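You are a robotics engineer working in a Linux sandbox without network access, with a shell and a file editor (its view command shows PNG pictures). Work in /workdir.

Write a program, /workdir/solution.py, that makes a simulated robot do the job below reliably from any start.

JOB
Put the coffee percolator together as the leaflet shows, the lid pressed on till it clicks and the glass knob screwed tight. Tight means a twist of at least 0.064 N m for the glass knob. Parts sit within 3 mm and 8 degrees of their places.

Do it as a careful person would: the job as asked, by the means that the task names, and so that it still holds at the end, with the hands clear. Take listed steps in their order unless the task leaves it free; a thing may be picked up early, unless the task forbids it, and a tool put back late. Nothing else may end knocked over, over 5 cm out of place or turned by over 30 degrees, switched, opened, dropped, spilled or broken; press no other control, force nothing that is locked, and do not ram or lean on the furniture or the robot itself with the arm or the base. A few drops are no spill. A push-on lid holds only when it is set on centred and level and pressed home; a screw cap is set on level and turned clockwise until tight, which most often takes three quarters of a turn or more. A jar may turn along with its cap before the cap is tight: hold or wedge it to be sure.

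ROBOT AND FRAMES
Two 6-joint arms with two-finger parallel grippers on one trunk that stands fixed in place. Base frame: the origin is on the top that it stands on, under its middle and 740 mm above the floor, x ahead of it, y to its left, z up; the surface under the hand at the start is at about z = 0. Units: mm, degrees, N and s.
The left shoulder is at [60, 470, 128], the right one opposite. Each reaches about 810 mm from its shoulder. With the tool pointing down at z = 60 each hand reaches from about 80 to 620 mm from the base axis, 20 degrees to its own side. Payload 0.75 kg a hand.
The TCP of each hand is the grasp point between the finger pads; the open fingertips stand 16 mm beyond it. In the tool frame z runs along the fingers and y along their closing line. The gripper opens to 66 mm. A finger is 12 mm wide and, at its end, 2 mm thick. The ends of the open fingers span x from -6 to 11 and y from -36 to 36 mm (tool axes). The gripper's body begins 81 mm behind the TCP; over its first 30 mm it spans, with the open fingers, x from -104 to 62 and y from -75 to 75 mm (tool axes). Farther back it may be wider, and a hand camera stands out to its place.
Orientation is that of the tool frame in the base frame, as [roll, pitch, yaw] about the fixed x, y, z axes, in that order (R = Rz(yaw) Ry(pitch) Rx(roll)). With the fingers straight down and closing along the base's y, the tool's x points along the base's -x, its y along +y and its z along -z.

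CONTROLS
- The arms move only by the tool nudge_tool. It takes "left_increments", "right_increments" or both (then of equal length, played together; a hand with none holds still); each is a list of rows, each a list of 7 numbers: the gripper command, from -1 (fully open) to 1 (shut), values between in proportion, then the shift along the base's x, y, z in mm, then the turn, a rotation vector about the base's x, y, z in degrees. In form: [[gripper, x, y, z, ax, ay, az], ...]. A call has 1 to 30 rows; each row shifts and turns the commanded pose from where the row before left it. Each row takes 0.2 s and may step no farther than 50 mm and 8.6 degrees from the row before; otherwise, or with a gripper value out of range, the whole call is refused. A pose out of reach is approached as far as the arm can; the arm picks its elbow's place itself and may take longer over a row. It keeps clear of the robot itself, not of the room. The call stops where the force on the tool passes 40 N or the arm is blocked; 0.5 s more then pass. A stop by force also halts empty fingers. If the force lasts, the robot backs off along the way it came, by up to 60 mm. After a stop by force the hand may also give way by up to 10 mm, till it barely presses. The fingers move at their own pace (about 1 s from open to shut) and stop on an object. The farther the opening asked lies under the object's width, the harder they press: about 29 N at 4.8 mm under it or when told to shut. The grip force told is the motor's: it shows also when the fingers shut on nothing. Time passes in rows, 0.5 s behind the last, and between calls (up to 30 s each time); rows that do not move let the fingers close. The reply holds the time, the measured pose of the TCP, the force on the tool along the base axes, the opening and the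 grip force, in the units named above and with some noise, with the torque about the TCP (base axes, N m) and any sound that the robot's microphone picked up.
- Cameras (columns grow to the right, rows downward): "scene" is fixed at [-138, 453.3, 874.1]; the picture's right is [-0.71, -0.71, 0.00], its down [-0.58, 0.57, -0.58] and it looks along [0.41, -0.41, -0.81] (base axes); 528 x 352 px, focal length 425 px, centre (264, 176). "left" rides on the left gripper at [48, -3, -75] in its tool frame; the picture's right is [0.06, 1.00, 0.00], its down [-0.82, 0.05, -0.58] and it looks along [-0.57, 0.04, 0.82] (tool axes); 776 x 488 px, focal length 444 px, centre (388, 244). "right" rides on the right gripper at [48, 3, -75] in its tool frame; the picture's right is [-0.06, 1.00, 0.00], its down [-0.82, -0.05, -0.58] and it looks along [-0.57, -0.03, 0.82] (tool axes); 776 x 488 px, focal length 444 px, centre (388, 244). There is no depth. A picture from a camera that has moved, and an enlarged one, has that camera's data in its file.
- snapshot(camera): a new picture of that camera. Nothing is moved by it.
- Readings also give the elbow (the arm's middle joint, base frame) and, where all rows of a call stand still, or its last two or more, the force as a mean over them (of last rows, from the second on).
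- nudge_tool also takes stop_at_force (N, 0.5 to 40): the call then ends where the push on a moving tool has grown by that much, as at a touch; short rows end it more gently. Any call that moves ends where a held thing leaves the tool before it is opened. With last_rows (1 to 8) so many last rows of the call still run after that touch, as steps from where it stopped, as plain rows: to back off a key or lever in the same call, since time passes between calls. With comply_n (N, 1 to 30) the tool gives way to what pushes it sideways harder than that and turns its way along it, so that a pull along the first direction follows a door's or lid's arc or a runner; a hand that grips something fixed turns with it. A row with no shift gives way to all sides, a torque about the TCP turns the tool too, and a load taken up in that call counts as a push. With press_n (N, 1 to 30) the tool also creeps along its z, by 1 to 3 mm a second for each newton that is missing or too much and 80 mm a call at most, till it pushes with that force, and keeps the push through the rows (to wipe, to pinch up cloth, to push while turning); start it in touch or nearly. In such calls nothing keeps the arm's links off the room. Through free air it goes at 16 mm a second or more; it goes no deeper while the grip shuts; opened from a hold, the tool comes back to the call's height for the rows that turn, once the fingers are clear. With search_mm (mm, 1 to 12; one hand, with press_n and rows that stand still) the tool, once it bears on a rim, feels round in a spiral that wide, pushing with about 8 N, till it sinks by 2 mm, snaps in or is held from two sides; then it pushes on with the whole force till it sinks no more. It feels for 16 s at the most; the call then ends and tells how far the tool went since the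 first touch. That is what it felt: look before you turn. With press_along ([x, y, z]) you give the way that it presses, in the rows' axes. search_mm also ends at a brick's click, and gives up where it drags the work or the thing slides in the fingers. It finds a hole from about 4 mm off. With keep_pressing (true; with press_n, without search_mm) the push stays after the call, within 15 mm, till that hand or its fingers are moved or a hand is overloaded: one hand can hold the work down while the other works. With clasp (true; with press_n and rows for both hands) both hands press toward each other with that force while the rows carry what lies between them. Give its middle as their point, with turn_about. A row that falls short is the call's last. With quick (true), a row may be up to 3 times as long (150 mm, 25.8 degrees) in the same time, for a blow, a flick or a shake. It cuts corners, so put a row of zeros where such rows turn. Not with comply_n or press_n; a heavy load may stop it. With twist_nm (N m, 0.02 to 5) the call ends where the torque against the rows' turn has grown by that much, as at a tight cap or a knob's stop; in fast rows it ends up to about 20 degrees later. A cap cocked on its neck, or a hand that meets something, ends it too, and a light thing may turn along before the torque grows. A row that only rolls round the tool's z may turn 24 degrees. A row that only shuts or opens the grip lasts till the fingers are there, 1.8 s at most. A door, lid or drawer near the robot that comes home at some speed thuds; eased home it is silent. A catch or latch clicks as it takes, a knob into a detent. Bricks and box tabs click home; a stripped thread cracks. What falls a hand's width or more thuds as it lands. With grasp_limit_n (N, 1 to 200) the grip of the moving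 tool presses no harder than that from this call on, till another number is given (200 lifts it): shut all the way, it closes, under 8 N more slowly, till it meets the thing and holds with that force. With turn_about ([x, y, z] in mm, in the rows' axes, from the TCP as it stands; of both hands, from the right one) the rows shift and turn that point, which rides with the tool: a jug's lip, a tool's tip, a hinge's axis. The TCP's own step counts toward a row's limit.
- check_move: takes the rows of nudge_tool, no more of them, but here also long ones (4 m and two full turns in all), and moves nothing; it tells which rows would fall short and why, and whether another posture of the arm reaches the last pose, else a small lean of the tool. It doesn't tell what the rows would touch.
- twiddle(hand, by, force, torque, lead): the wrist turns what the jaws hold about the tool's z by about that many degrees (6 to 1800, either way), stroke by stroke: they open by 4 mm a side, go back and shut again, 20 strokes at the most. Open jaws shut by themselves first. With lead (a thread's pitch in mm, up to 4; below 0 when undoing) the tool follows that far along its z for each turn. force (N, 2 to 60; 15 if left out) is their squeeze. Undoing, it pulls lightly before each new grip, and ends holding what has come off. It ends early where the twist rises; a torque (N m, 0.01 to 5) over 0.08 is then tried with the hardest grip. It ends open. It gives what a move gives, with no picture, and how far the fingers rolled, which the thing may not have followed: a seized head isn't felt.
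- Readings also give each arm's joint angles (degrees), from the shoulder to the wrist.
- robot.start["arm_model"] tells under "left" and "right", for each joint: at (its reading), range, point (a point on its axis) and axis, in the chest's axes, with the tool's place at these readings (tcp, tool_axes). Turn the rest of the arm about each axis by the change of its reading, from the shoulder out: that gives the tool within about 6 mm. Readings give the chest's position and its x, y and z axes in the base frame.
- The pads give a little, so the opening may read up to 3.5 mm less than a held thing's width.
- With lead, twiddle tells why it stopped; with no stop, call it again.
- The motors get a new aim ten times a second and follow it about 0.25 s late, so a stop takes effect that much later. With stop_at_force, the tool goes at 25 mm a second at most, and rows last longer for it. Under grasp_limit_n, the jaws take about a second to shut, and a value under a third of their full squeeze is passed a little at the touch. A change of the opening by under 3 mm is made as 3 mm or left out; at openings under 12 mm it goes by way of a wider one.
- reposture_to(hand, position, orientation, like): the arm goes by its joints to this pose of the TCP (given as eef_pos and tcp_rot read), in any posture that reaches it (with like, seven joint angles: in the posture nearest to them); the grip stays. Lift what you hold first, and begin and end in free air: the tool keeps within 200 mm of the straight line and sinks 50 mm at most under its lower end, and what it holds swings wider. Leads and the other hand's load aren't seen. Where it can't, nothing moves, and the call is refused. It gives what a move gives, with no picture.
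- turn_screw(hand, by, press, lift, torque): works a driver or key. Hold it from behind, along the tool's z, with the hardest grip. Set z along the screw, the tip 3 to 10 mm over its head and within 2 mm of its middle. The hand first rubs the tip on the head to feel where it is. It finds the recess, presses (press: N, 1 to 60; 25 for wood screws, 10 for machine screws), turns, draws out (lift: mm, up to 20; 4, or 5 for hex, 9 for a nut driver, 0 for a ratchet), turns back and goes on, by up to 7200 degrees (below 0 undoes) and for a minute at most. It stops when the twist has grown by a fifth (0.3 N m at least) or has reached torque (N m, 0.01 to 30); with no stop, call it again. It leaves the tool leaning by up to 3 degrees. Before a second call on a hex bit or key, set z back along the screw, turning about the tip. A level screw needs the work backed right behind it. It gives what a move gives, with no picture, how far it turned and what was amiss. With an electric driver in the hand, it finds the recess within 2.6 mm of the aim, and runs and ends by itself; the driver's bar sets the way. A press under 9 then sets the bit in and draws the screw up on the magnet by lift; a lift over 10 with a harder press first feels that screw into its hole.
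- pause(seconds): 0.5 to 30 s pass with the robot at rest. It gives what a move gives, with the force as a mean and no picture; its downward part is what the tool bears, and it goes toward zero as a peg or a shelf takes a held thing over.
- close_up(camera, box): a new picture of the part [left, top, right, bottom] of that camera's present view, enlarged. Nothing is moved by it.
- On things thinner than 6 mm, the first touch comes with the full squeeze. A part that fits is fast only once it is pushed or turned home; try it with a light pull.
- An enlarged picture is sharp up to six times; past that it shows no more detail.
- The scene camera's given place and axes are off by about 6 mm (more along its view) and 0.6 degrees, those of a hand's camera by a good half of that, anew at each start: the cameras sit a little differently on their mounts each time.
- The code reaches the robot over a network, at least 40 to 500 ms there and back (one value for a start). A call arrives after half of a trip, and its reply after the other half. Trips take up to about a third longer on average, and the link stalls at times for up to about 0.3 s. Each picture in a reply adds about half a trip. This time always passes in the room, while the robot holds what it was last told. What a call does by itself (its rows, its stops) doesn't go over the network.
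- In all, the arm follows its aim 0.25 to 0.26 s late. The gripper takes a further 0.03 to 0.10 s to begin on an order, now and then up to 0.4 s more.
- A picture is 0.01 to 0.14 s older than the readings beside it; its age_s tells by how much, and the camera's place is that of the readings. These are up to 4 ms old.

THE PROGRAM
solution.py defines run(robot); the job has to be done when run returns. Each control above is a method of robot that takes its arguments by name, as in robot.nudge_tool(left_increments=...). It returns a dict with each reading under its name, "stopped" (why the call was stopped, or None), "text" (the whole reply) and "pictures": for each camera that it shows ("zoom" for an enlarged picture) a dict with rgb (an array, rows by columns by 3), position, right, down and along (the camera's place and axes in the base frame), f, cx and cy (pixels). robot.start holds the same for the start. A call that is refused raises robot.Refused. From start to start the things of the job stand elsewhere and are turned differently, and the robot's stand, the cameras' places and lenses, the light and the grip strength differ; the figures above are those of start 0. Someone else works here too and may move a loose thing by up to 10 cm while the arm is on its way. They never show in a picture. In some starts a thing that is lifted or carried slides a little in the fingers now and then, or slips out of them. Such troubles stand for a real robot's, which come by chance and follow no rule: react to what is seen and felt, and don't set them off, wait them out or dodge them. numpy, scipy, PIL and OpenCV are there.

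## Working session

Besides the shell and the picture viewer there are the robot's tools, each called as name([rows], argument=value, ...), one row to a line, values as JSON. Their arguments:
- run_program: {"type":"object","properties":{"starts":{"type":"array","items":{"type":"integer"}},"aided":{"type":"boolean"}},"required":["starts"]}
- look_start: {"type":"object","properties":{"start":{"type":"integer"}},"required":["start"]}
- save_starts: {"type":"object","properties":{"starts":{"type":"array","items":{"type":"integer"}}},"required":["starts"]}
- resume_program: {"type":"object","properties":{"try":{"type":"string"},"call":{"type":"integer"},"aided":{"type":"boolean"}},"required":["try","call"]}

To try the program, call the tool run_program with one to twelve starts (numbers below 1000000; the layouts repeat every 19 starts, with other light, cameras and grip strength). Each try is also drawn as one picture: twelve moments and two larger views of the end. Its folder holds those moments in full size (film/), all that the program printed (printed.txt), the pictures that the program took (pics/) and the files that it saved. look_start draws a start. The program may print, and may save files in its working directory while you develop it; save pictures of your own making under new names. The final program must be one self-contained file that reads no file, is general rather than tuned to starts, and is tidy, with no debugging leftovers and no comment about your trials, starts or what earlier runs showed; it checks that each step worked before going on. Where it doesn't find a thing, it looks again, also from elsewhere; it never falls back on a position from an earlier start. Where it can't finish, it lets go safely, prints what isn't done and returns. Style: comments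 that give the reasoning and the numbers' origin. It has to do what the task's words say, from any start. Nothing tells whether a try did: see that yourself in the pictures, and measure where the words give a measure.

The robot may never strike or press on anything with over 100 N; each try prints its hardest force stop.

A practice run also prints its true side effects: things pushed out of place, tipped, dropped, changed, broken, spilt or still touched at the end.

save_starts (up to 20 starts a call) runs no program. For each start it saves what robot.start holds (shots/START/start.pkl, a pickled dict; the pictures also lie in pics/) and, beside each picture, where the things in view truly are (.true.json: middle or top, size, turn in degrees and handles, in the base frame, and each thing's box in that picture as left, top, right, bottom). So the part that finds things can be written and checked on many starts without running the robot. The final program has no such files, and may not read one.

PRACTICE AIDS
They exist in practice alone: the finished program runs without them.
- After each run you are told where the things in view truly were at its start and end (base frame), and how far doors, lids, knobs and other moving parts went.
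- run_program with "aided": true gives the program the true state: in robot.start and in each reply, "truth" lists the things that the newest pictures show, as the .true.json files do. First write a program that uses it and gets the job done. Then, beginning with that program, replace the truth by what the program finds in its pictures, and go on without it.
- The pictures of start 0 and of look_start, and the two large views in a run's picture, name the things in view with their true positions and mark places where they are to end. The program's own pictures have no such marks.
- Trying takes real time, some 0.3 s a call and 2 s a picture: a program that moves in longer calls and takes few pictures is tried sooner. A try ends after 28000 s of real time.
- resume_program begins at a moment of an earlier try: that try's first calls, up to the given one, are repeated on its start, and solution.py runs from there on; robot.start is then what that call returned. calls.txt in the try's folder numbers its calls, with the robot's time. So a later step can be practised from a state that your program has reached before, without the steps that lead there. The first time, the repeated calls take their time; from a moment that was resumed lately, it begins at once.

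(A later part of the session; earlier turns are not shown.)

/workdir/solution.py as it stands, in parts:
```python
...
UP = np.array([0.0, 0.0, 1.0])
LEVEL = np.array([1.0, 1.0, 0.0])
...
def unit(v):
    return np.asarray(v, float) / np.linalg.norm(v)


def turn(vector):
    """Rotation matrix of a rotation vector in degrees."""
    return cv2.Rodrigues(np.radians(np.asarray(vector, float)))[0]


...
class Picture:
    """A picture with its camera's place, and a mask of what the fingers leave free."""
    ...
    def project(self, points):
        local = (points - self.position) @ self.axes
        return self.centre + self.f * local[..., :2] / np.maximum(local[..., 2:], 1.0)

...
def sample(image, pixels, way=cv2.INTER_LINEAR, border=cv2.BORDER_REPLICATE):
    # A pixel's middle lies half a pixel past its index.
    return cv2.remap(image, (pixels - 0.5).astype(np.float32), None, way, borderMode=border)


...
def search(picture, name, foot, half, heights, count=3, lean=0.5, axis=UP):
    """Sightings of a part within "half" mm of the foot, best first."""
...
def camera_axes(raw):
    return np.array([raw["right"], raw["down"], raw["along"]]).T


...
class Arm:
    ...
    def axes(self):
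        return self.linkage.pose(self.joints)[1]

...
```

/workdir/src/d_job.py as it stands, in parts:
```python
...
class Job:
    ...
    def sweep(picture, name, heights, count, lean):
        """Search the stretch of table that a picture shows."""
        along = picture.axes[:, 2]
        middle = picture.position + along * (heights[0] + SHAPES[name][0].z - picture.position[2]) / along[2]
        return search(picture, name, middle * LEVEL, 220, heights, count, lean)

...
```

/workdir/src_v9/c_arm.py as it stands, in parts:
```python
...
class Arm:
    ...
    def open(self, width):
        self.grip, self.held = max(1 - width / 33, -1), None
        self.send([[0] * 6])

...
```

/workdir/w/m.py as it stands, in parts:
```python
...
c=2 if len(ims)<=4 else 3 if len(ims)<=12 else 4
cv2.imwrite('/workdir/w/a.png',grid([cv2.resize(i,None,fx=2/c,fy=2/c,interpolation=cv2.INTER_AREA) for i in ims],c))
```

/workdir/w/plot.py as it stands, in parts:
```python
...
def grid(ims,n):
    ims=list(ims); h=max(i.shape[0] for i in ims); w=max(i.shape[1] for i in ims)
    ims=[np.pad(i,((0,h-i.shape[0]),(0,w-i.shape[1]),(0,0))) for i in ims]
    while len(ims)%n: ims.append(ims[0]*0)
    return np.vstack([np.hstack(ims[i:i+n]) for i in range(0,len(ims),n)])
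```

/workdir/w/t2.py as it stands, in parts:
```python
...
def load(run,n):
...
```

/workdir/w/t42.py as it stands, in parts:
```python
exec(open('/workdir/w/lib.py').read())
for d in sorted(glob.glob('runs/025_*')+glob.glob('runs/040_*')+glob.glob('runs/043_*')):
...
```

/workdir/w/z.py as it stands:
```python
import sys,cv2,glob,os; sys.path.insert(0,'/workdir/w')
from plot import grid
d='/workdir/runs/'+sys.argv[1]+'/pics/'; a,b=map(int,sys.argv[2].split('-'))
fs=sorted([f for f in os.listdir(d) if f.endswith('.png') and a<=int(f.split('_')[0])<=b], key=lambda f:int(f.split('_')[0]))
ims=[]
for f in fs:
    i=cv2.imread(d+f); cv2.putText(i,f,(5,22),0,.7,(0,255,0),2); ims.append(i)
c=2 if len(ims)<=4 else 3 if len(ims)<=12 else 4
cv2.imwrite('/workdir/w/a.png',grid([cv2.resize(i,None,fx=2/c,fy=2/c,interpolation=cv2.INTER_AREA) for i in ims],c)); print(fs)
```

```bash
cd /workdir; cat > w/insp.py <<'E'
import sys,cv2,glob,os,json,numpy as np
sys.path.insert(0,'/workdir/w')
rows=[]
for d in sorted(glob.glob('/workdir/runs/%s_*'%sys.argv[1]), key=lambda s:int(s.split('start')[1])):
    fs=sorted([f for f in os.listdir(d+'/pics') if f.endswith('zoom.json')], key=lambda f:int(f.split('_')[0]))
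    js=[json.load(open(d+'/pics/'+f)) for f in fs]
    picks=[]
    for k in range(1,len(fs)):
        a,b=js[k-1],js[k]
        n=int(fs[k].split('_')[0])
        # the pot is shot with a ball of 68 mm from 180 mm
        if n-int(fs[k-1].split('_')[0])==1 and 590<a['f']<720 and a['position'][2]>285 and a['along'][2]<-0.93:
            picks.append(fs[k].replace('json','png'))
    print(d,picks)
    ims=[]
    for f in picks[:5]:
        i=cv2.imread(d+'/pics/'+f); h,w=i.shape[:2]; i=cv2.resize(i[:, (w-h)//2:(w+h)//2],(160,160),interpolation=cv2.INTER_AREA)
        cv2.putText(i,d.split('start')[1]+':'+f.split('_')[0],(2,12),0,.4,(0,255,0),1); ims.append(i)
    ims+= [np.zeros((160,160,3),np.uint8)]*(5-len(ims))
    rows.append(np.hstack(ims))
if len(rows)%2: rows.append(rows[0]*0)
cv2.imwrite('/workdir/w/a.png',np.vstack([np.hstack(rows[k:k+2]) for k in range(0,len(rows),2)]))
E
python3 w/insp.py 045
```

```text
/workdir/runs/045_start75 ['125_zoom.png', '144_zoom.png', '189_zoom.png', '234_zoom.png', '277_zoom.png', '319_zoom.png']
/workdir/runs/045_start76 ['128_zoom.png', '134_zoom.png', '151_zoom.png', '198_zoom.png', '246_zoom.png', '289_zoom.png', '332_zoom.png']
/workdir/runs/045_start77 ['129_zoom.png', '154_zoom.png', '263_zoom.png', '307_zoom.png', '397_zoom.png', '442_zoom.png', '489_zoom.png', '590_zoom.png']
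/workdir/runs/045_start78 ['130_zoom.png', '149_zoom.png', '268_zoom.png', '318_zoom.png', '368_zoom.png', '411_zoom.png']
/workdir/runs/045_start79 ['128_zoom.png', '149_zoom.png', '197_zoom.png', '243_zoom.png', '290_zoom.png', '448_zoom.png', '548_zoom.png', '604_zoom.png', '651_zoom.png']
/workdir/runs/045_start80 ['131_zoom.png', '161_zoom.png', '209_zoom.png', '252_zoom.png', '298_zoom.png', '342_zoom.png']
/workdir/runs/045_start81 ['132_zoom.png', '138_zoom.png', '159_zoom.png', '208_zoom.png', '261_zoom.png', '316_zoom.png', '364_zoom.png']
/workdir/runs/045_start82 ['126_zoom.png', '145_zoom.png', '189_zoom.png', '237_zoom.png', '284_zoom.png', '327_zoom.png', '381_zoom.png', '493_zoom.png']
/workdir/runs/045_start83 ['128_zoom.png', '149_zoom.png', '199_zoom.png', '255_zoom.png', '301_zoom.png', '344_zoom.png']
/workdir/runs/045_start84 ['130_zoom.png', '138_zoom.png', '145_zoom.png', '164_zoom.png', '222_zoom.png', '267_zoom.png', '311_zoom.png', '354_zoom.png']
/workdir/runs/045_start85 ['148_zoom.png', '242_zoom.png', '291_zoom.png', '333_zoom.png', '375_zoom.png']
/workdir/runs/045_start86 ['125_zoom.png', '165_zoom.png', '212_zoom.png', '266_zoom.png', '313_zoom.png', '357_zoom.png']
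```

View /workdir/w/a.png

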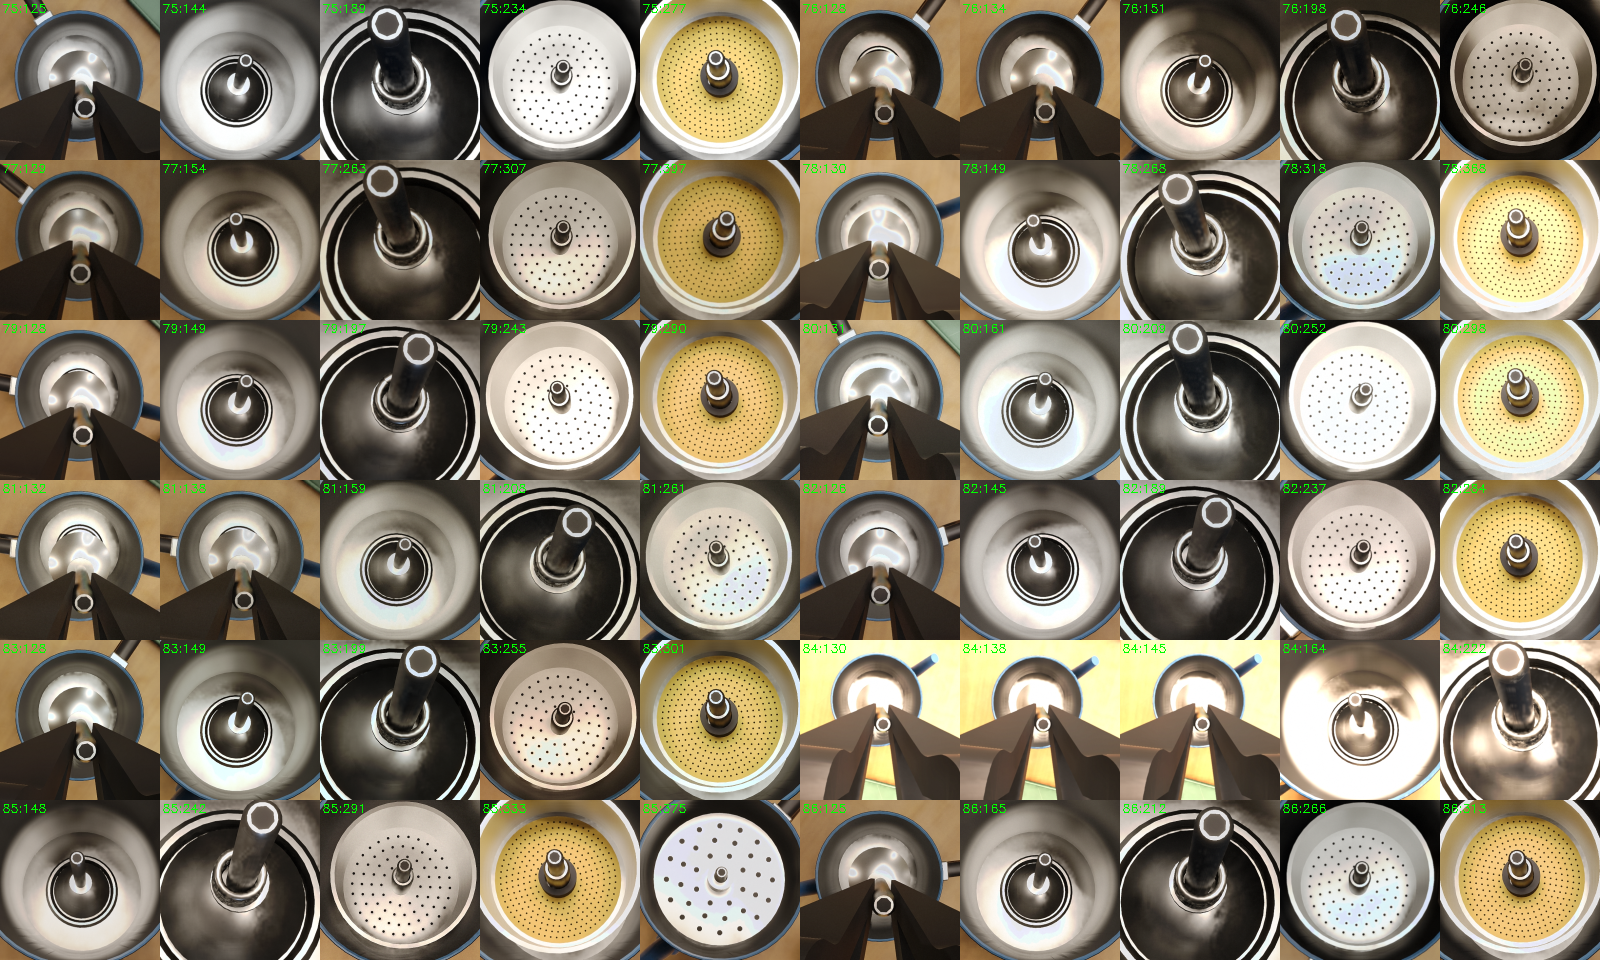

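```bash
cd /workdir; python3 - <<'E'
import cv2,numpy as np
cv2.imwrite('w/b.png',np.hstack([cv2.resize(cv2.imread(f'runs/045_start{s}/pics/{n}_zoom.png'),None,fx=.6,fy=.6) for s,n in((76,289),(81,316),(84,311))]))
E
```

```text
(no output)
```

View /workdir/w/b.png

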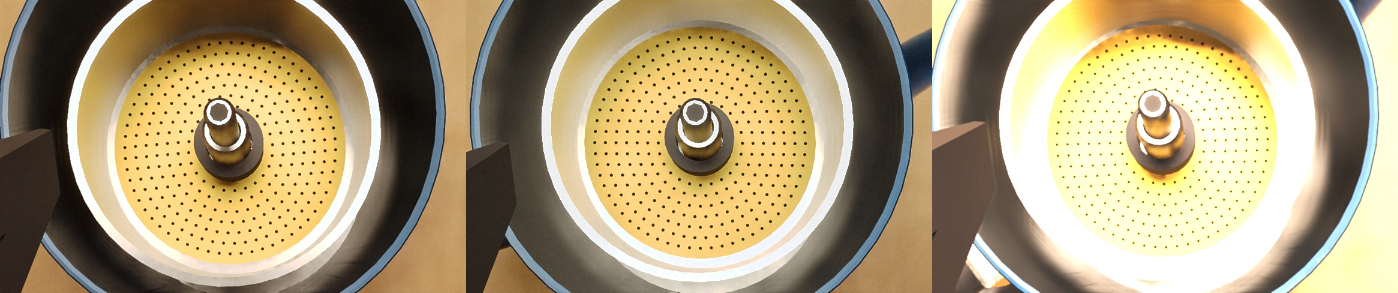

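run_program(starts=[87,88,89,90,91,92,93,94,95,96,97,98])

```text
start 87: the program ran to its end; ended at 959 s after 519 calls; force stops 0; side effects: none; picture: runs/046_start87/film.png
truly, at the start (base frame, mm): percolator pot middle [176.0, -34.0, 68.0], turned -51.0 degrees; pump stem middle [280.0, 140.0, 73.0], turned -90.0 degrees; coil spring middle [148.0, 134.0, 13.0], turned 119.0 degrees; coffee basket middle [122.0, -238.0, 26.0], turned -90.0 degrees; mesh filter middle [120.0, 222.0, 13.0], turned -90.0 degrees; water spreader middle [230.0, 228.0, 15.0], turned -90.0 degrees; percolator lid middle [261.0, -249.0, 21.0], turned -177.0 degrees; glass knob middle [196.0, -387.0, 16.0], turned 126.0 degrees; percolator leaflet middle [457.0, -16.0, 133.0], turned -88.0 degrees; pump tray middle [195.0, 190.0, 7.0], turned -90.0 degrees; basket tray middle [195.0, -270.0, 6.0], turned -90.0 degrees
truly, at the end (base frame, mm): percolator pot middle [173.0, -34.0, 68.0], turned -55.0 degrees; pump stem middle [170.0, -30.0, 72.0], turned -116.0 degrees; coffee basket middle [170.0, -29.0, 93.0], turned 178.0 degrees; water spreader middle [170.0, -29.0, 119.0], turned -177.0 degrees; percolator lid middle [169.0, -29.0, 143.0], turned -123.0 degrees; glass knob middle [169.0, -29.0, 169.0], turned 146.0 degrees; basket tray middle [195.0, -270.0, 6.0], turned -90.0 degrees; pump tray middle [195.0, 190.0, 7.0], turned -90.0 degrees; percolator leaflet middle [457.0, -16.0, 133.0], turned -88.0 degrees
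With the lid: the right arm was stopped: stopped in row 10 (right hand): the held thing left the tool; the commanded pose is now the measured one.
The percolator is put together, the lid clicked home and the knob tight.

start 88: the program ran to its end; ended at 874 s after 505 calls; force stops 0; side effects: none; picture: runs/046_start88/film.png
truly, at the start (base frame, mm): percolator pot middle [153.0, 17.0, 68.0], turned 98.0 degrees; pump stem middle [238.0, 189.0, 73.0], turned -92.0 degrees; coil spring middle [174.0, 183.0, 13.0], turned -12.0 degrees; coffee basket middle [67.0, -193.0, 26.0], turned -87.0 degrees; mesh filter middle [75.0, 286.0, 13.0], turned -126.0 degrees; water spreader middle [191.0, 278.0, 15.0], turned -92.0 degrees; percolator lid middle [212.0, -226.0, 21.0], turned -70.0 degrees; glass knob middle [57.0, -293.0, 21.0], turned 30.0 degrees; percolator leaflet middle [424.0, 3.0, 133.0], turned -91.0 degrees; basket tray middle [142.0, -221.0, 6.0], turned -87.0 degrees; pump tray middle [155.0, 242.0, 7.0], turned -92.0 degrees
truly, at the end (base frame, mm): percolator pot middle [154.0, 18.0, 68.0], turned 97.0 degrees; pump stem middle [156.0, 11.0, 72.0], turned -111.0 degrees; coffee basket middle [156.0, 12.0, 93.0], turned -171.0 degrees; mesh filter middle [156.0, 12.0, 83.0], turned 81.0 degrees; water spreader middle [157.0, 11.0, 119.0], turned 4.0 degrees; percolator lid middle [155.0, 12.0, 143.0], turned 14.0 degrees; glass knob middle [155.0, 12.0, 169.0], turned -7.0 degrees; pump tray middle [155.0, 242.0, 7.0], turned -92.0 degrees; basket tray middle [142.0, -221.0, 6.0], turned -87.0 degrees; percolator leaflet middle [424.0, 3.0, 133.0], turned -91.0 degrees
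With the spreader: the spreader is not where it was.
The percolator is put together, the lid clicked home and the knob tight.

start 89: the program ran to its end; ended at 835 s after 446 calls; force stops 0; side effects: none; picture: runs/046_start89/film.png
truly, at the start (base frame, mm): percolator pot middle [230.0, 22.0, 68.0], turned 26.0 degrees; pump stem middle [330.0, 190.0, 73.0], turned -90.0 degrees; coil spring middle [208.0, 198.0, 13.0], turned -76.0 degrees; coffee basket middle [160.0, -223.0, 26.0], turned 93.0 degrees; mesh filter middle [170.0, 272.0, 13.0], turned -90.0 degrees; water spreader middle [280.0, 278.0, 15.0], turned -90.0 degrees; percolator lid middle [306.0, -226.0, 21.0], turned -103.0 degrees; glass knob middle [283.0, -335.0, 18.0], turned -166.0 degrees; basket tray middle [245.0, -213.0, 6.0], turned -103.0 degrees; pump tray middle [245.0, 240.0, 7.0], turned -90.0 degrees; percolator leaflet middle [531.0, 76.0, 133.0], turned -86.0 degrees
truly, at the end (base frame, mm): percolator pot middle [228.0, 23.0, 68.0], turned 21.0 degrees; pump stem middle [221.0, 19.0, 72.0], turned -116.0 degrees; coffee basket middle [221.0, 19.0, 93.0], turned 3.0 degrees; water spreader middle [221.0, 19.0, 119.0], turned -68.0 degrees; percolator lid middle [221.0, 20.0, 143.0], turned -81.0 degrees; glass knob middle [221.0, 20.0, 169.0], turned -43.0 degrees; pump tray middle [245.0, 240.0, 7.0], turned -90.0 degrees; basket tray middle [245.0, -213.0, 6.0], turned -103.0 degrees
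The percolator is put together, the lid clicked home and the knob tight.

start 90: the program ran to its end; ended at 780 s after 445 calls; force stops 0; side effects: none; picture: runs/046_start90/film.png
truly, at the start (base frame, mm): percolator pot middle [210.0, -47.0, 68.0], turned -23.0 degrees; pump stem middle [283.0, 167.0, 73.0], turned -74.0 degrees; coil spring middle [119.0, 125.0, 13.0], turned -75.0 degrees; coffee basket middle [122.0, -238.0, 26.0], turned -90.0 degrees; mesh filter middle [92.0, 212.0, 13.0], turned 14.0 degrees; water spreader middle [211.0, 238.0, 15.0], turned -74.0 degrees; percolator lid middle [274.0, -252.0, 21.0], turned -10.0 degrees; percolator leaflet middle [466.0, -40.0, 133.0], turned -87.0 degrees; pump tray middle [188.0, 192.0, 7.0], turned -74.0 degrees; basket tray middle [195.0, -270.0, 6.0], turned -90.0 degrees
truly, at the end (base frame, mm): percolator pot middle [207.0, -45.0, 68.0], turned -29.0 degrees; pump stem middle [200.0, -43.0, 72.0], turned -102.0 degrees; coffee basket middle [201.0, -44.0, 93.0], turned -12.0 degrees; water spreader middle [201.0, -43.0, 119.0], turned 129.0 degrees; percolator lid middle [201.0, -42.0, 143.0], turned 9.0 degrees; glass knob middle [201.0, -42.0, 169.0], turned 0.0 degrees; basket tray middle [195.0, -270.0, 6.0], turned -90.0 degrees; pump tray middle [188.0, 192.0, 7.0], turned -74.0 degrees; percolator leaflet middle [466.0, -40.0, 133.0], turned -87.0 degrees
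The percolator is put together, the lid clicked home and the knob tight.

start 91: the program ran to its end; ended at 849 s after 463 calls; force stops 0; side effects: none; picture: runs/046_start91/film.png
truly, at the start (base frame, mm): percolator pot middle [281.0, -35.0, 68.0], turned -119.0 degrees; pump stem middle [381.0, 167.0, 73.0], turned -87.0 degrees; coil spring middle [193.0, 176.0, 13.0], turned 15.0 degrees; coffee basket middle [238.0, -237.0, 26.0], turned -91.0 degrees; mesh filter middle [218.0, 241.0, 13.0], turned -87.0 degrees; water spreader middle [327.0, 253.0, 15.0], turned -87.0 degrees; percolator lid middle [372.0, -271.0, 21.0], turned -91.0 degrees; glass knob middle [378.0, -382.0, 18.0], turned -156.0 degrees; pump tray middle [294.0, 213.0, 7.0], turned -87.0 degrees; percolator leaflet middle [562.0, -78.0, 133.0], turned -89.0 degrees; basket tray middle [310.0, -270.0, 6.0], turned -91.0 degrees
truly, at the end (base frame, mm): percolator pot middle [283.0, -34.0, 68.0], turned -118.0 degrees; pump stem middle [286.0, -28.0, 72.0], turned -106.0 degrees; coffee basket middle [286.0, -27.0, 93.0], turned 176.0 degrees; water spreader middle [287.0, -28.0, 119.0], turned 144.0 degrees; percolator lid middle [286.0, -29.0, 143.0], turned -59.0 degrees; glass knob middle [286.0, -29.0, 169.0], turned -113.0 degrees; pump tray middle [294.0, 213.0, 7.0], turned -87.0 degrees; basket tray middle [310.0, -270.0, 6.0], turned -91.0 degrees
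The percolator is put together, the lid clicked home and the knob tight.

start 92: the program ran to its end; ended at 845 s after 443 calls; force stops 0; side effects: none; picture: runs/046_start92/film.png
truly, at the start (base frame, mm): percolator pot middle [227.0, 14.0, 68.0], turned -151.0 degrees; pump stem middle [326.0, 198.0, 73.0], turned -98.0 degrees; coil spring middle [158.0, 203.0, 13.0], turned -102.0 degrees; coffee basket middle [141.0, -232.0, 26.0], turned 32.0 degrees; mesh filter middle [178.0, 301.0, 13.0], turned -98.0 degrees; water spreader middle [288.0, 292.0, 15.0], turned -98.0 degrees; percolator lid middle [276.0, -214.0, 21.0], turned -91.0 degrees; glass knob middle [199.0, -339.0, 16.0], turned 34.0 degrees; pump tray middle [248.0, 259.0, 7.0], turned -98.0 degrees; percolator leaflet middle [535.0, 42.0, 133.0], turned -84.0 degrees; basket tray middle [214.0, -213.0, 6.0], turned -91.0 degrees
truly, at the end (base frame, mm): percolator pot middle [227.0, 16.0, 68.0], turned -156.0 degrees; coffee basket middle [233.0, 19.0, 93.0], turned -64.0 degrees; water spreader middle [232.0, 18.0, 119.0], turned -90.0 degrees; percolator lid middle [233.0, 19.0, 143.0], turned 162.0 degrees; glass knob middle [233.0, 19.0, 169.0], turned 54.0 degrees; basket tray middle [214.0, -213.0, 6.0], turned -91.0 degrees; pump tray middle [248.0, 259.0, 7.0], turned -98.0 degrees
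The percolator is put together, the lid clicked home and the knob tight.

start 93: the program ran to its end; ended at 759 s after 449 calls; force stops 0; side effects: none; picture: runs/046_start93/film.png
truly, at the start (base frame, mm): percolator pot middle [255.0, 7.0, 68.0], turned -55.0 degrees; pump stem middle [333.0, 214.0, 73.0], turned -98.0 degrees; coil spring middle [159.0, 247.0, 13.0], turned -35.0 degrees; coffee basket middle [189.0, -199.0, 26.0], turned -90.0 degrees; mesh filter middle [187.0, 318.0, 13.0], turned -98.0 degrees; water spreader middle [296.0, 308.0, 15.0], turned -98.0 degrees; percolator lid middle [324.0, -233.0, 21.0], turned -90.0 degrees; glass knob middle [179.0, -306.0, 21.0], turned -162.0 degrees; pump tray middle [256.0, 276.0, 7.0], turned -98.0 degrees; percolator leaflet middle [529.0, -25.0, 133.0], turned -86.0 degrees; basket tray middle [262.0, -232.0, 6.0], turned -90.0 degrees
truly, at the end (base frame, mm): percolator pot middle [255.0, 10.0, 68.0], turned -56.0 degrees; coffee basket middle [252.0, 16.0, 93.0], turned 168.0 degrees; water spreader middle [252.0, 16.0, 119.0], turned 106.0 degrees; percolator lid middle [251.0, 16.0, 143.0], turned -64.0 degrees; glass knob middle [251.0, 16.0, 169.0], turned -124.0 degrees; pump tray middle [256.0, 276.0, 7.0], turned -98.0 degrees; basket tray middle [262.0, -232.0, 6.0], turned -90.0 degrees
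The percolator is put together, the lid clicked home and the knob tight.

start 94: the program ran to its end; ended at 896 s after 477 calls; force stops 0; side effects: none; picture: runs/046_start94/film.png
truly, at the start (base frame, mm): percolator pot middle [266.0, -58.0, 68.0], turned -20.0 degrees; pump stem middle [387.0, 179.0, 73.0], turned -96.0 degrees; coil spring middle [215.0, 187.0, 13.0], turned 5.0 degrees; coffee basket middle [198.0, -263.0, 26.0], turned 19.0 degrees; mesh filter middle [236.0, 254.0, 13.0], turned 69.0 degrees; water spreader middle [347.0, 272.0, 15.0], turned -96.0 degrees; percolator lid middle [353.0, -265.0, 21.0], turned 73.0 degrees; glass knob middle [329.0, -381.0, 18.0], turned -171.0 degrees; pump tray middle [308.0, 238.0, 7.0], turned -96.0 degrees; percolator leaflet middle [578.0, -59.0, 133.0], turned -91.0 degrees; basket tray middle [278.0, -267.0, 6.0], turned -93.0 degrees
truly, at the end (base frame, mm): percolator pot middle [264.0, -57.0, 68.0], turned -26.0 degrees; pump stem middle [258.0, -54.0, 72.0], turned -131.0 degrees; coffee basket middle [258.0, -54.0, 93.0], turned -85.0 degrees; water spreader middle [258.0, -54.0, 119.0], turned 101.0 degrees; percolator lid middle [258.0, -54.0, 143.0], turned 98.0 degrees; glass knob middle [258.0, -54.0, 169.0], turned -134.0 degrees; basket tray middle [278.0, -267.0, 6.0], turned -93.0 degrees; pump tray middle [308.0, 238.0, 7.0], turned -96.0 degrees
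The percolator is put together, the lid clicked home and the knob tight.

start 95: the program ran to its end; ended at 802 s after 465 calls; force stops 0; side effects: none; picture: runs/046_start95/film.png
truly, at the start (base frame, mm): percolator pot middle [200.0, 15.0, 68.0], turned -92.0 degrees; pump stem middle [349.0, 201.0, 73.0], turned -91.0 degrees; coil spring middle [294.0, 213.0, 13.0], turned 109.0 degrees; coffee basket middle [169.0, -176.0, 26.0], turned -34.0 degrees; mesh filter middle [184.0, 244.0, 13.0], turned -84.0 degrees; water spreader middle [300.0, 289.0, 15.0], turned -91.0 degrees; percolator lid middle [307.0, -220.0, 21.0], turned -90.0 degrees; glass knob middle [174.0, -338.0, 16.0], turned -144.0 degrees; pump tray middle [264.0, 252.0, 7.0], turned -91.0 degrees; percolator leaflet middle [531.0, 12.0, 133.0], turned -94.0 degrees; basket tray middle [245.0, -220.0, 6.0], turned -90.0 degrees
truly, at the end (base frame, mm): percolator pot middle [200.0, 19.0, 68.0], turned -93.0 degrees; pump stem middle [200.0, 25.0, 72.0], turned -121.0 degrees; coffee basket middle [200.0, 26.0, 93.0], turned -118.0 degrees; water spreader middle [200.0, 26.0, 119.0], turned 143.0 degrees; percolator lid middle [201.0, 26.0, 143.0], turned 177.0 degrees; glass knob middle [201.0, 26.0, 169.0], turned -142.0 degrees; basket tray middle [245.0, -220.0, 6.0], turned -90.0 degrees; pump tray middle [265.0, 252.0, 7.0], turned -91.0 degrees
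The percolator is put together, the lid clicked home and the knob tight.

start 96: the program ran to its end; ended at 866 s after 497 calls; force stops 0; side effects: none; picture: runs/046_start96/film.png
truly, at the start (base frame, mm): percolator pot middle [229.0, -33.0, 68.0], turned -33.0 degrees; pump stem middle [339.0, 175.0, 73.0], turned -85.0 degrees; coil spring middle [162.0, 127.0, 13.0], turned -2.0 degrees; coffee basket middle [172.0, -238.0, 26.0], turned -90.0 degrees; mesh filter middle [156.0, 250.0, 13.0], turned -158.0 degrees; water spreader middle [281.0, 258.0, 15.0], turned -85.0 degrees; percolator lid middle [319.0, -235.0, 21.0], turned 47.0 degrees; glass knob middle [180.0, -389.0, 16.0], turned -99.0 degrees; percolator leaflet middle [523.0, -54.0, 133.0], turned -92.0 degrees; pump tray middle [250.0, 217.0, 7.0], turned -85.0 degrees; basket tray middle [245.0, -270.0, 6.0], turned -90.0 degrees
truly, at the end (base frame, mm): percolator pot middle [226.0, -28.0, 68.0], turned -42.0 degrees; pump stem middle [221.0, -23.0, 72.0], turned -117.0 degrees; coil spring middle [221.0, -24.0, 64.0], turned -74.0 degrees; coffee basket middle [221.0, -24.0, 93.0], turned -156.0 degrees; water spreader middle [221.0, -23.0, 119.0], turned 122.0 degrees; percolator lid middle [221.0, -23.0, 143.0], turned 65.0 degrees; glass knob middle [221.0, -23.0, 169.0], turned -89.0 degrees; basket tray middle [245.0, -270.0, 6.0], turned -90.0 degrees; pump tray middle [249.0, 209.0, 7.0], turned -82.0 degrees
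With the basket: the basket is not where it was.
The percolator is put together, the lid clicked home and the knob tight.

start 97: the program ran to its end; ended at 925 s after 506 calls; force stops 0; side effects: none; picture: runs/046_start97/film.png
truly, at the start (base frame, mm): percolator pot middle [274.0, -51.0, 68.0], turned 32.0 degrees; pump stem middle [393.0, 167.0, 73.0], turned -95.0 degrees; coffee basket middle [187.0, -266.0, 26.0], turned -82.0 degrees; mesh filter middle [240.0, 262.0, 13.0], turned -95.0 degrees; water spreader middle [350.0, 259.0, 15.0], turned -95.0 degrees; percolator lid middle [325.0, -278.0, 21.0], turned -82.0 degrees; pump tray middle [312.0, 224.0, 7.0], turned -95.0 degrees; basket tray middle [264.0, -287.0, 6.0], turned -82.0 degrees; percolator leaflet middle [577.0, -54.0, 133.0], turned -87.0 degrees
truly, at the end (base frame, mm): percolator pot middle [274.0, -51.0, 68.0], turned 32.0 degrees; pump stem middle [270.0, -55.0, 72.0], turned -125.0 degrees; coffee basket middle [270.0, -55.0, 93.0], turned 175.0 degrees; water spreader middle [270.0, -56.0, 119.0], turned 106.0 degrees; percolator lid middle [269.0, -54.0, 143.0], turned -68.0 degrees; glass knob middle [269.0, -54.0, 169.0], turned -116.0 degrees; basket tray middle [264.0, -287.0, 6.0], turned -82.0 degrees; pump tray middle [312.0, 224.0, 7.0], turned -95.0 degrees
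With the lid: the right arm was stopped: stopped in row 7 (right hand): the held thing left the tool; the commanded pose is now the measured one.
The percolator is put together, the lid clicked home and the knob tight.

start 98: the program ran to its end; ended at 887 s after 443 calls; force stops 0; side effects: none; picture: runs/046_start98/film.png
truly, at the start (base frame, mm): percolator pot middle [189.0, 12.0, 68.0], turned 23.0 degrees; pump stem middle [278.0, 207.0, 73.0], turned -90.0 degrees; coil spring middle [132.0, 195.0, 13.0], turned 25.0 degrees; coffee basket middle [98.0, -175.0, 26.0], turned -94.0 degrees; mesh filter middle [115.0, 267.0, 13.0], turned 171.0 degrees; water spreader middle [228.0, 295.0, 15.0], turned -90.0 degrees; percolator lid middle [228.0, -180.0, 21.0], turned -80.0 degrees; percolator leaflet middle [465.0, 143.0, 133.0], turned -87.0 degrees; pump tray middle [193.0, 257.0, 7.0], turned -90.0 degrees; basket tray middle [169.0, -212.0, 6.0], turned -94.0 degrees
truly, at the end (base frame, mm): percolator pot middle [188.0, 15.0, 68.0], turned 20.0 degrees; coffee basket middle [181.0, 12.0, 93.0], turned -45.0 degrees; water spreader middle [182.0, 12.0, 119.0], turned 117.0 degrees; percolator lid middle [182.0, 13.0, 143.0], turned -67.0 degrees; glass knob middle [182.0, 13.0, 169.0], turned 141.0 degrees; basket tray middle [169.0, -212.0, 6.0], turned -94.0 degrees; pump tray middle [193.0, 257.0, 7.0], turned -90.0 degrees; percolator leaflet middle [465.0, 143.0, 133.0], turned -87.0 degrees
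The percolator is put together, the lid clicked home and the knob tight.
```

```bash
cd /workdir; python3 w/z.py 046_start96 155-195; cp w/a.png w/b.png;  python3 w/z.py 045_start77 158-245 >/dev/null; python3 - <<'E'
import sys,cv2,os; sys.path.insert(0,'/workdir/w')
from plot import grid
d='/workdir/runs/045_start77/pics/'
fs=[f for f in sorted(os.listdir(d)) if f.endswith('zoom.png') and 158<=int(f[:3])<=250]
ims=[]
for f in fs:
    i=cv2.imread(d+f); cv2.putText(i,f,(5,22),0,.7,(0,255,0),2); ims.append(cv2.resize(i,None,fx=.66,fy=.66,interpolation=cv2.INTER_AREA))
cv2.imwrite('w/c.png',grid(ims,3)); print(fs)
E
sed -i "s/picks\[:5\]/[p for p in picks if cv2.imread(d+'\/pics\/'+p)[-40:,200:260].mean()>0][:7]/; s/(5-len(ims))/(7-len(ims))/; s/(160,160)/(112,112)/; s/(160,160,3)/(112,112,3)/" w/insp.py; python3 w/insp.py 046 >/dev/null
```

```text
['155_zoom.png', '160_zoom.png', '170_zoom.png', '180_zoom.png', '181_zoom.png', '185_zoom.png', '186_zoom.png', '191_zoom.png', '192_zoom.png']
['161_zoom.png', '165_zoom.png', '176_zoom.png', '227_zoom.png', '231_zoom.png', '237_zoom.png', '245_zoom.png', '246_zoom.png']
```

View /workdir/w/b.png

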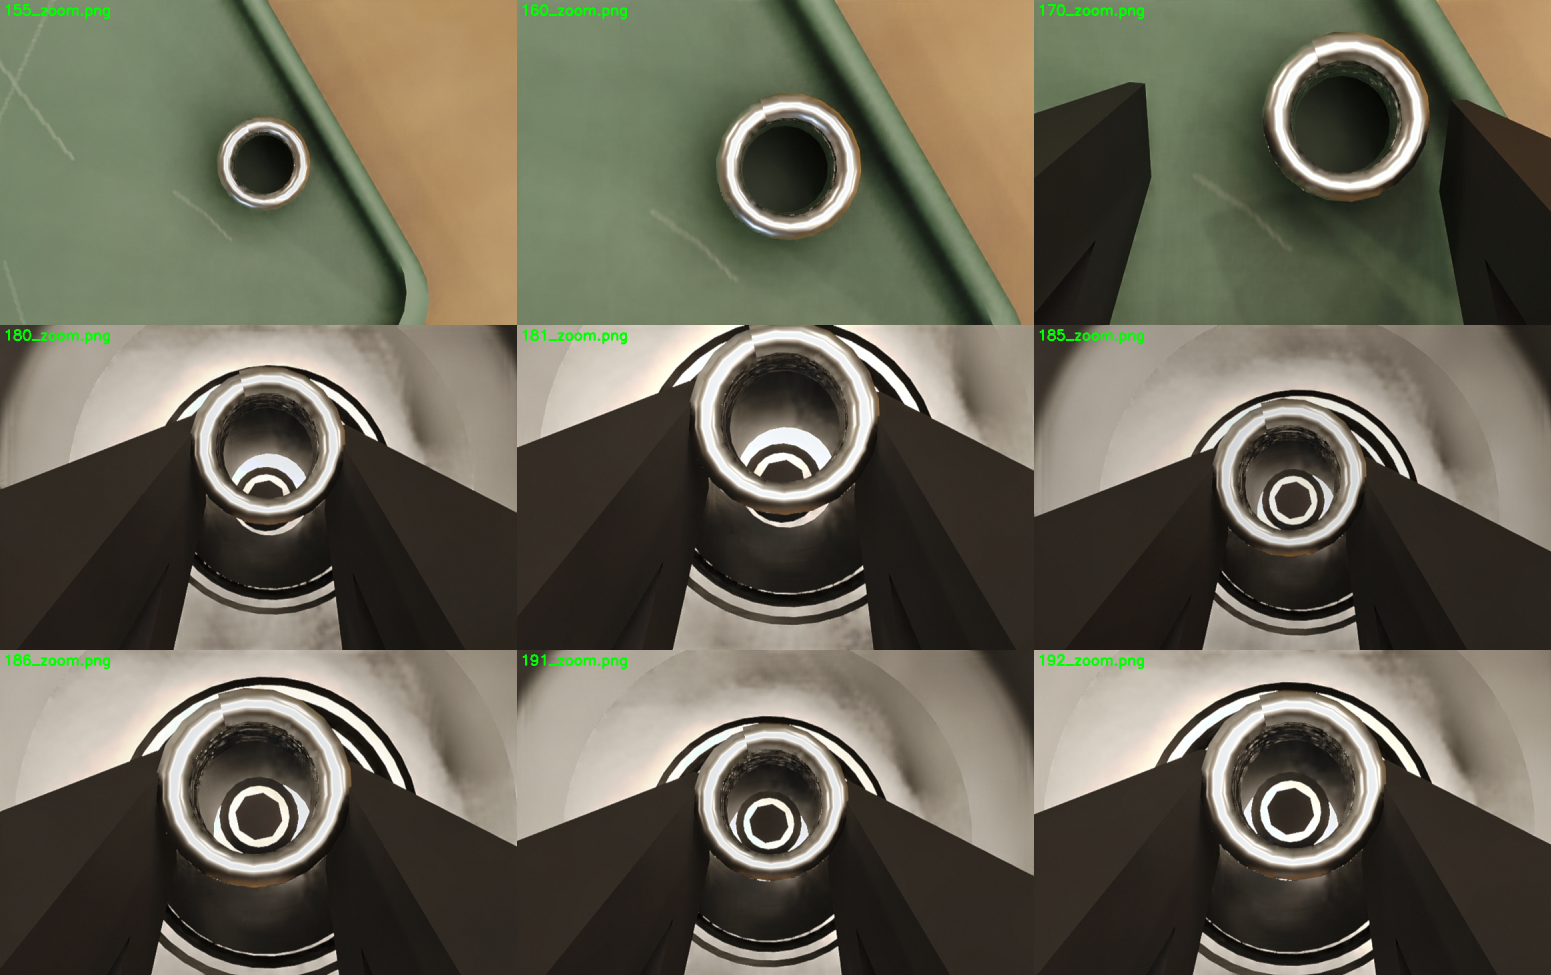

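View /workdir/w/c.png

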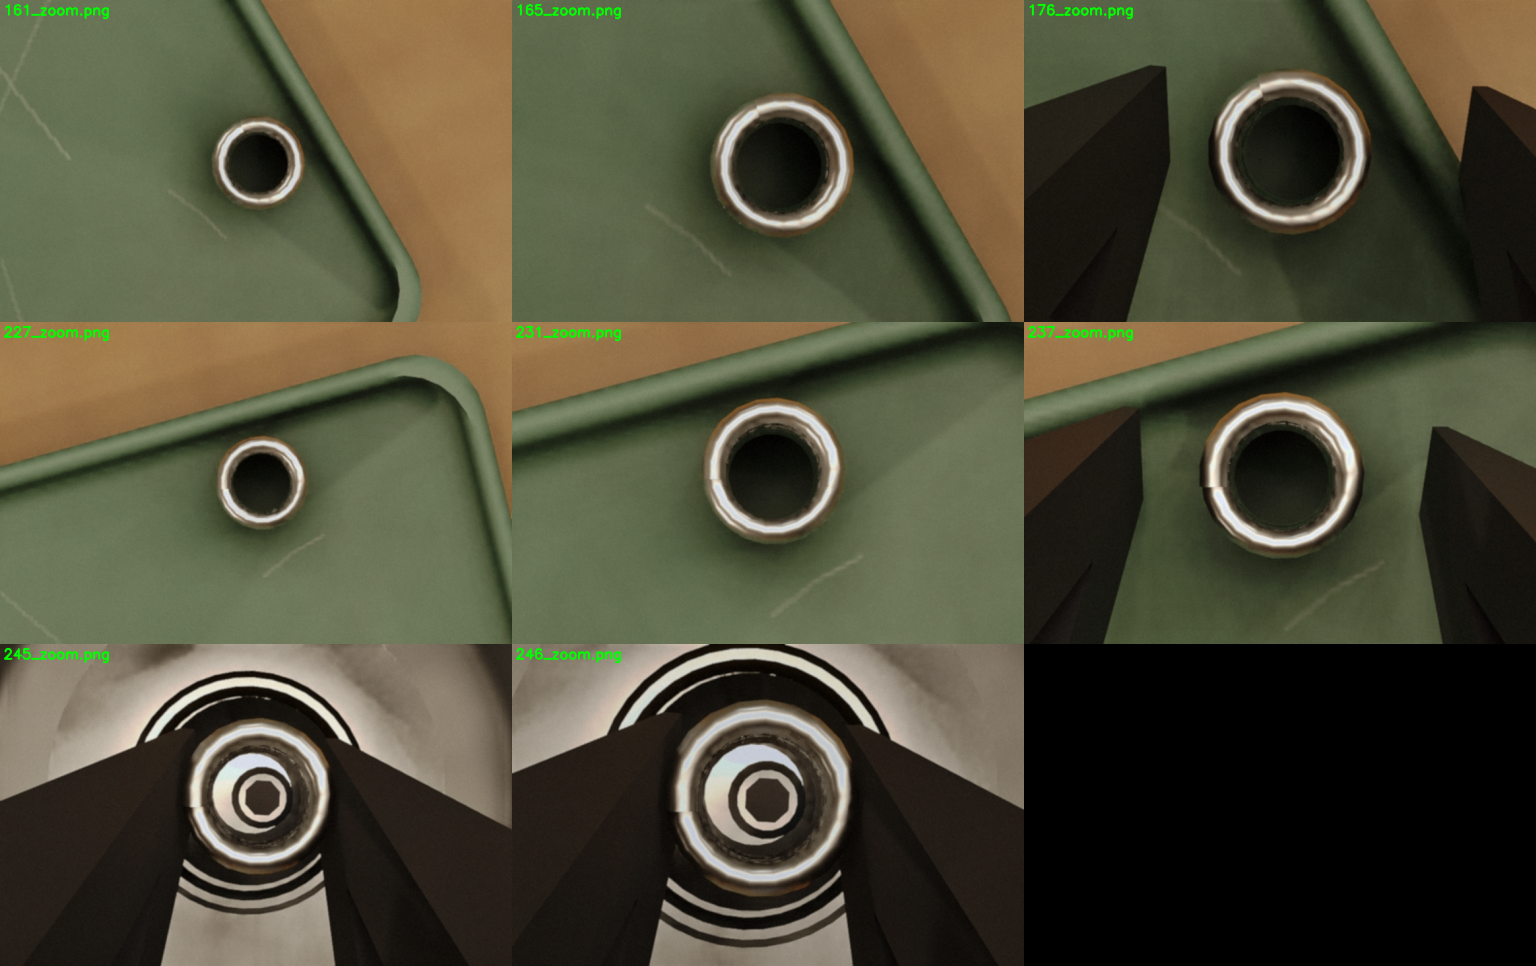

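View /workdir/w/a.png

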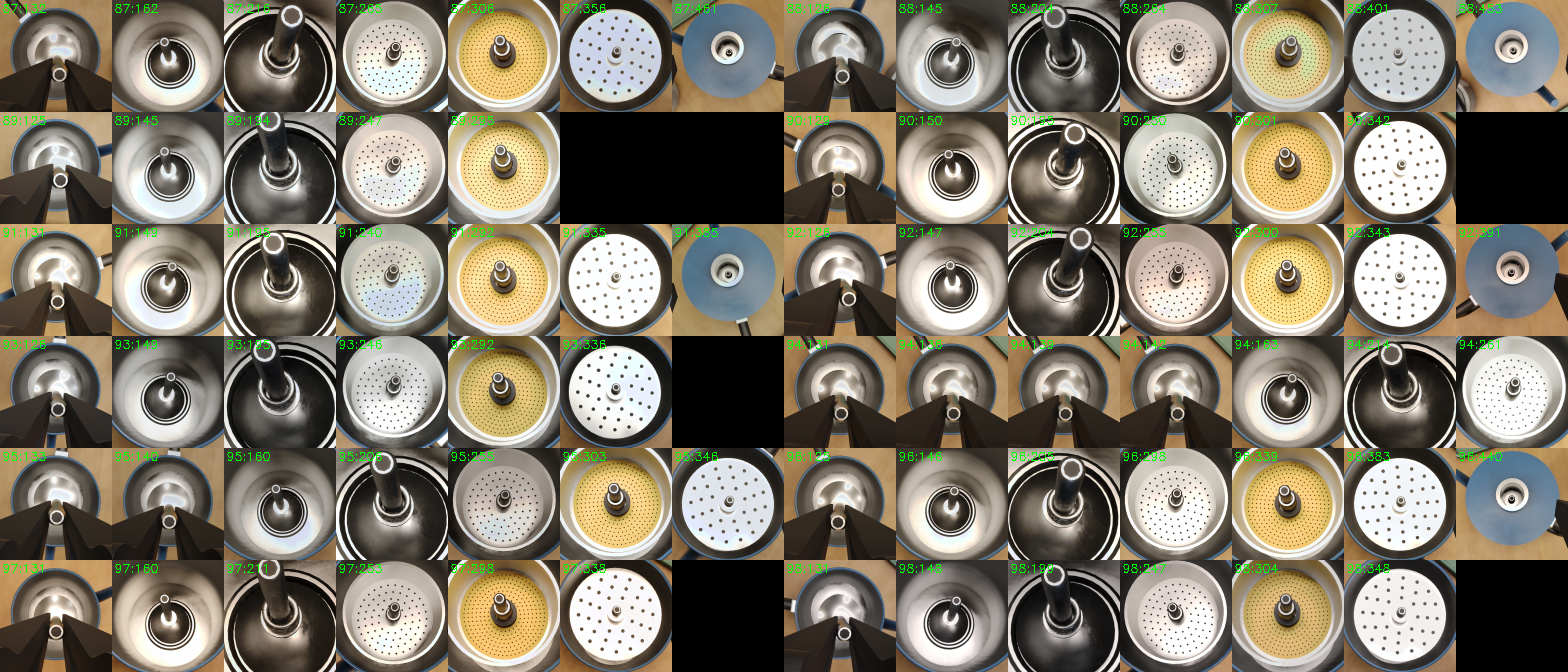

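```bash
cd /workdir; cat > w/t43.py <<'E'
import sys,glob,os,json,cv2,numpy as np
sys.path.insert(0,'/workdir'); sys.dont_write_bytecode=True
from solution import *
def uneven(picture, foot, closing):
    patch = np.arange(11, 19)[:, None, None] * closing + np.arange(-7, 8)[:, None] * np.cross(UP, closing)
    return max(sample(picture.rgb, picture.project(foot + 7 * UP + side * patch)).std((0, 1)).max() for side in (-1, 1))
ims=[]
for d in sorted(glob.glob('/workdir/runs/04[56]_*')):
    fs=sorted(f for f in os.listdir(d+'/pics') if f.endswith('zoom.json'))
    for f in fs:
        j=json.load(open(d+'/pics/'+f))
        if int(f[:3])>140 and j['position'][1]>100 and j['along'][2]<-.98 and 240<j['position'][2]<285 and 2100<j['f']<2600:
            j['rgb']=cv2.imread(d+'/pics/'+f.replace('json','png'))[...,::-1]
            p=Picture(j,np.array(j['position']),camera_axes(j))
            ray=p.axes@np.r_[(np.array([388,244])-p.centre)/p.f,1]; foot=p.position+ray*(13-p.position[2])/ray[2]-8*UP
            s=search(p,'spring',foot,15,[0],2,.1)
            if not s or s[0].match<.4: continue
            v=[uneven(p,s[0].foot,turn([0,0,a])@unit(p.axes[:,0]*LEVEL)) for a in range(0,180,15)]
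            print(d[-2:],f[:3],np.round(v).astype(int))
            i=cv2.resize(j['rgb'][...,::-1],None,fx=1/3,fy=1/3,interpolation=cv2.INTER_AREA); cv2.putText(i,d[-2:],(3,14),0,.5,(0,0,255),1); ims.append(i); break
sys.path.insert(0,'/workdir/w')
from plot import grid
cv2.imwrite('/workdir/w/a.png',grid(ims,6))
E
python3 w/t43.py
```

```text
76 159 [ 6  8  8 10 11 12 11 10  9  9  9  6]
77 161 [42 38 28 35 38 34 25 20  8 25 27 36]
78 156 [11 10  9  8  8  8  9 10 11 11 12 11]
79 158 [8 8 8 8 8 7 6 6 7 8 9 8]
80 169 [10  9  8  7  7  9 10 10 10 11 12 12]
81 168 [8 7 7 7 7 7 7 7 7 7 8 8]
82 151 [ 8  9  8  8 10 10 10  9  9 10 10  8]
84 170 [23 20 16 14 12 12 36 32 32 38 26 25]
85 154 [ 8  9 13 22 27 29 29 28 24 15  7  9]
86 174 [9 9 7 8 8 8 8 8 9 9 8 9]
87 169 [ 9  9  9 10  9  8  7  7  7  7  8  8]
88 153 [ 5  7  8  9 11 12 11 10  9  8  7  5]
89 151 [ 8  8  9  9 11 12 12 12 11 10  8  8]
90 157 [10  9  7  7  7  7  6  7  8  7  9 10]
91 157 [12 11  9  9  8  7  9 10 10 11 12 13]
92 154 [13 12 11 10 10  9 10 10 10 12 14 14]
93 157 [10 10 10 10  9  7  8  8 10 10 10 10]
94 171 [8 8 8 8 8 9 8 8 7 7 7 7]
95 166 [7 8 8 9 9 9 8 7 6 6 7 6]
96 155 [47 41 27 40 45 41 30 24  7 27 32 42]
97 166 [13 10 10 10  7  9 11 11 12 14 15 13]
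```

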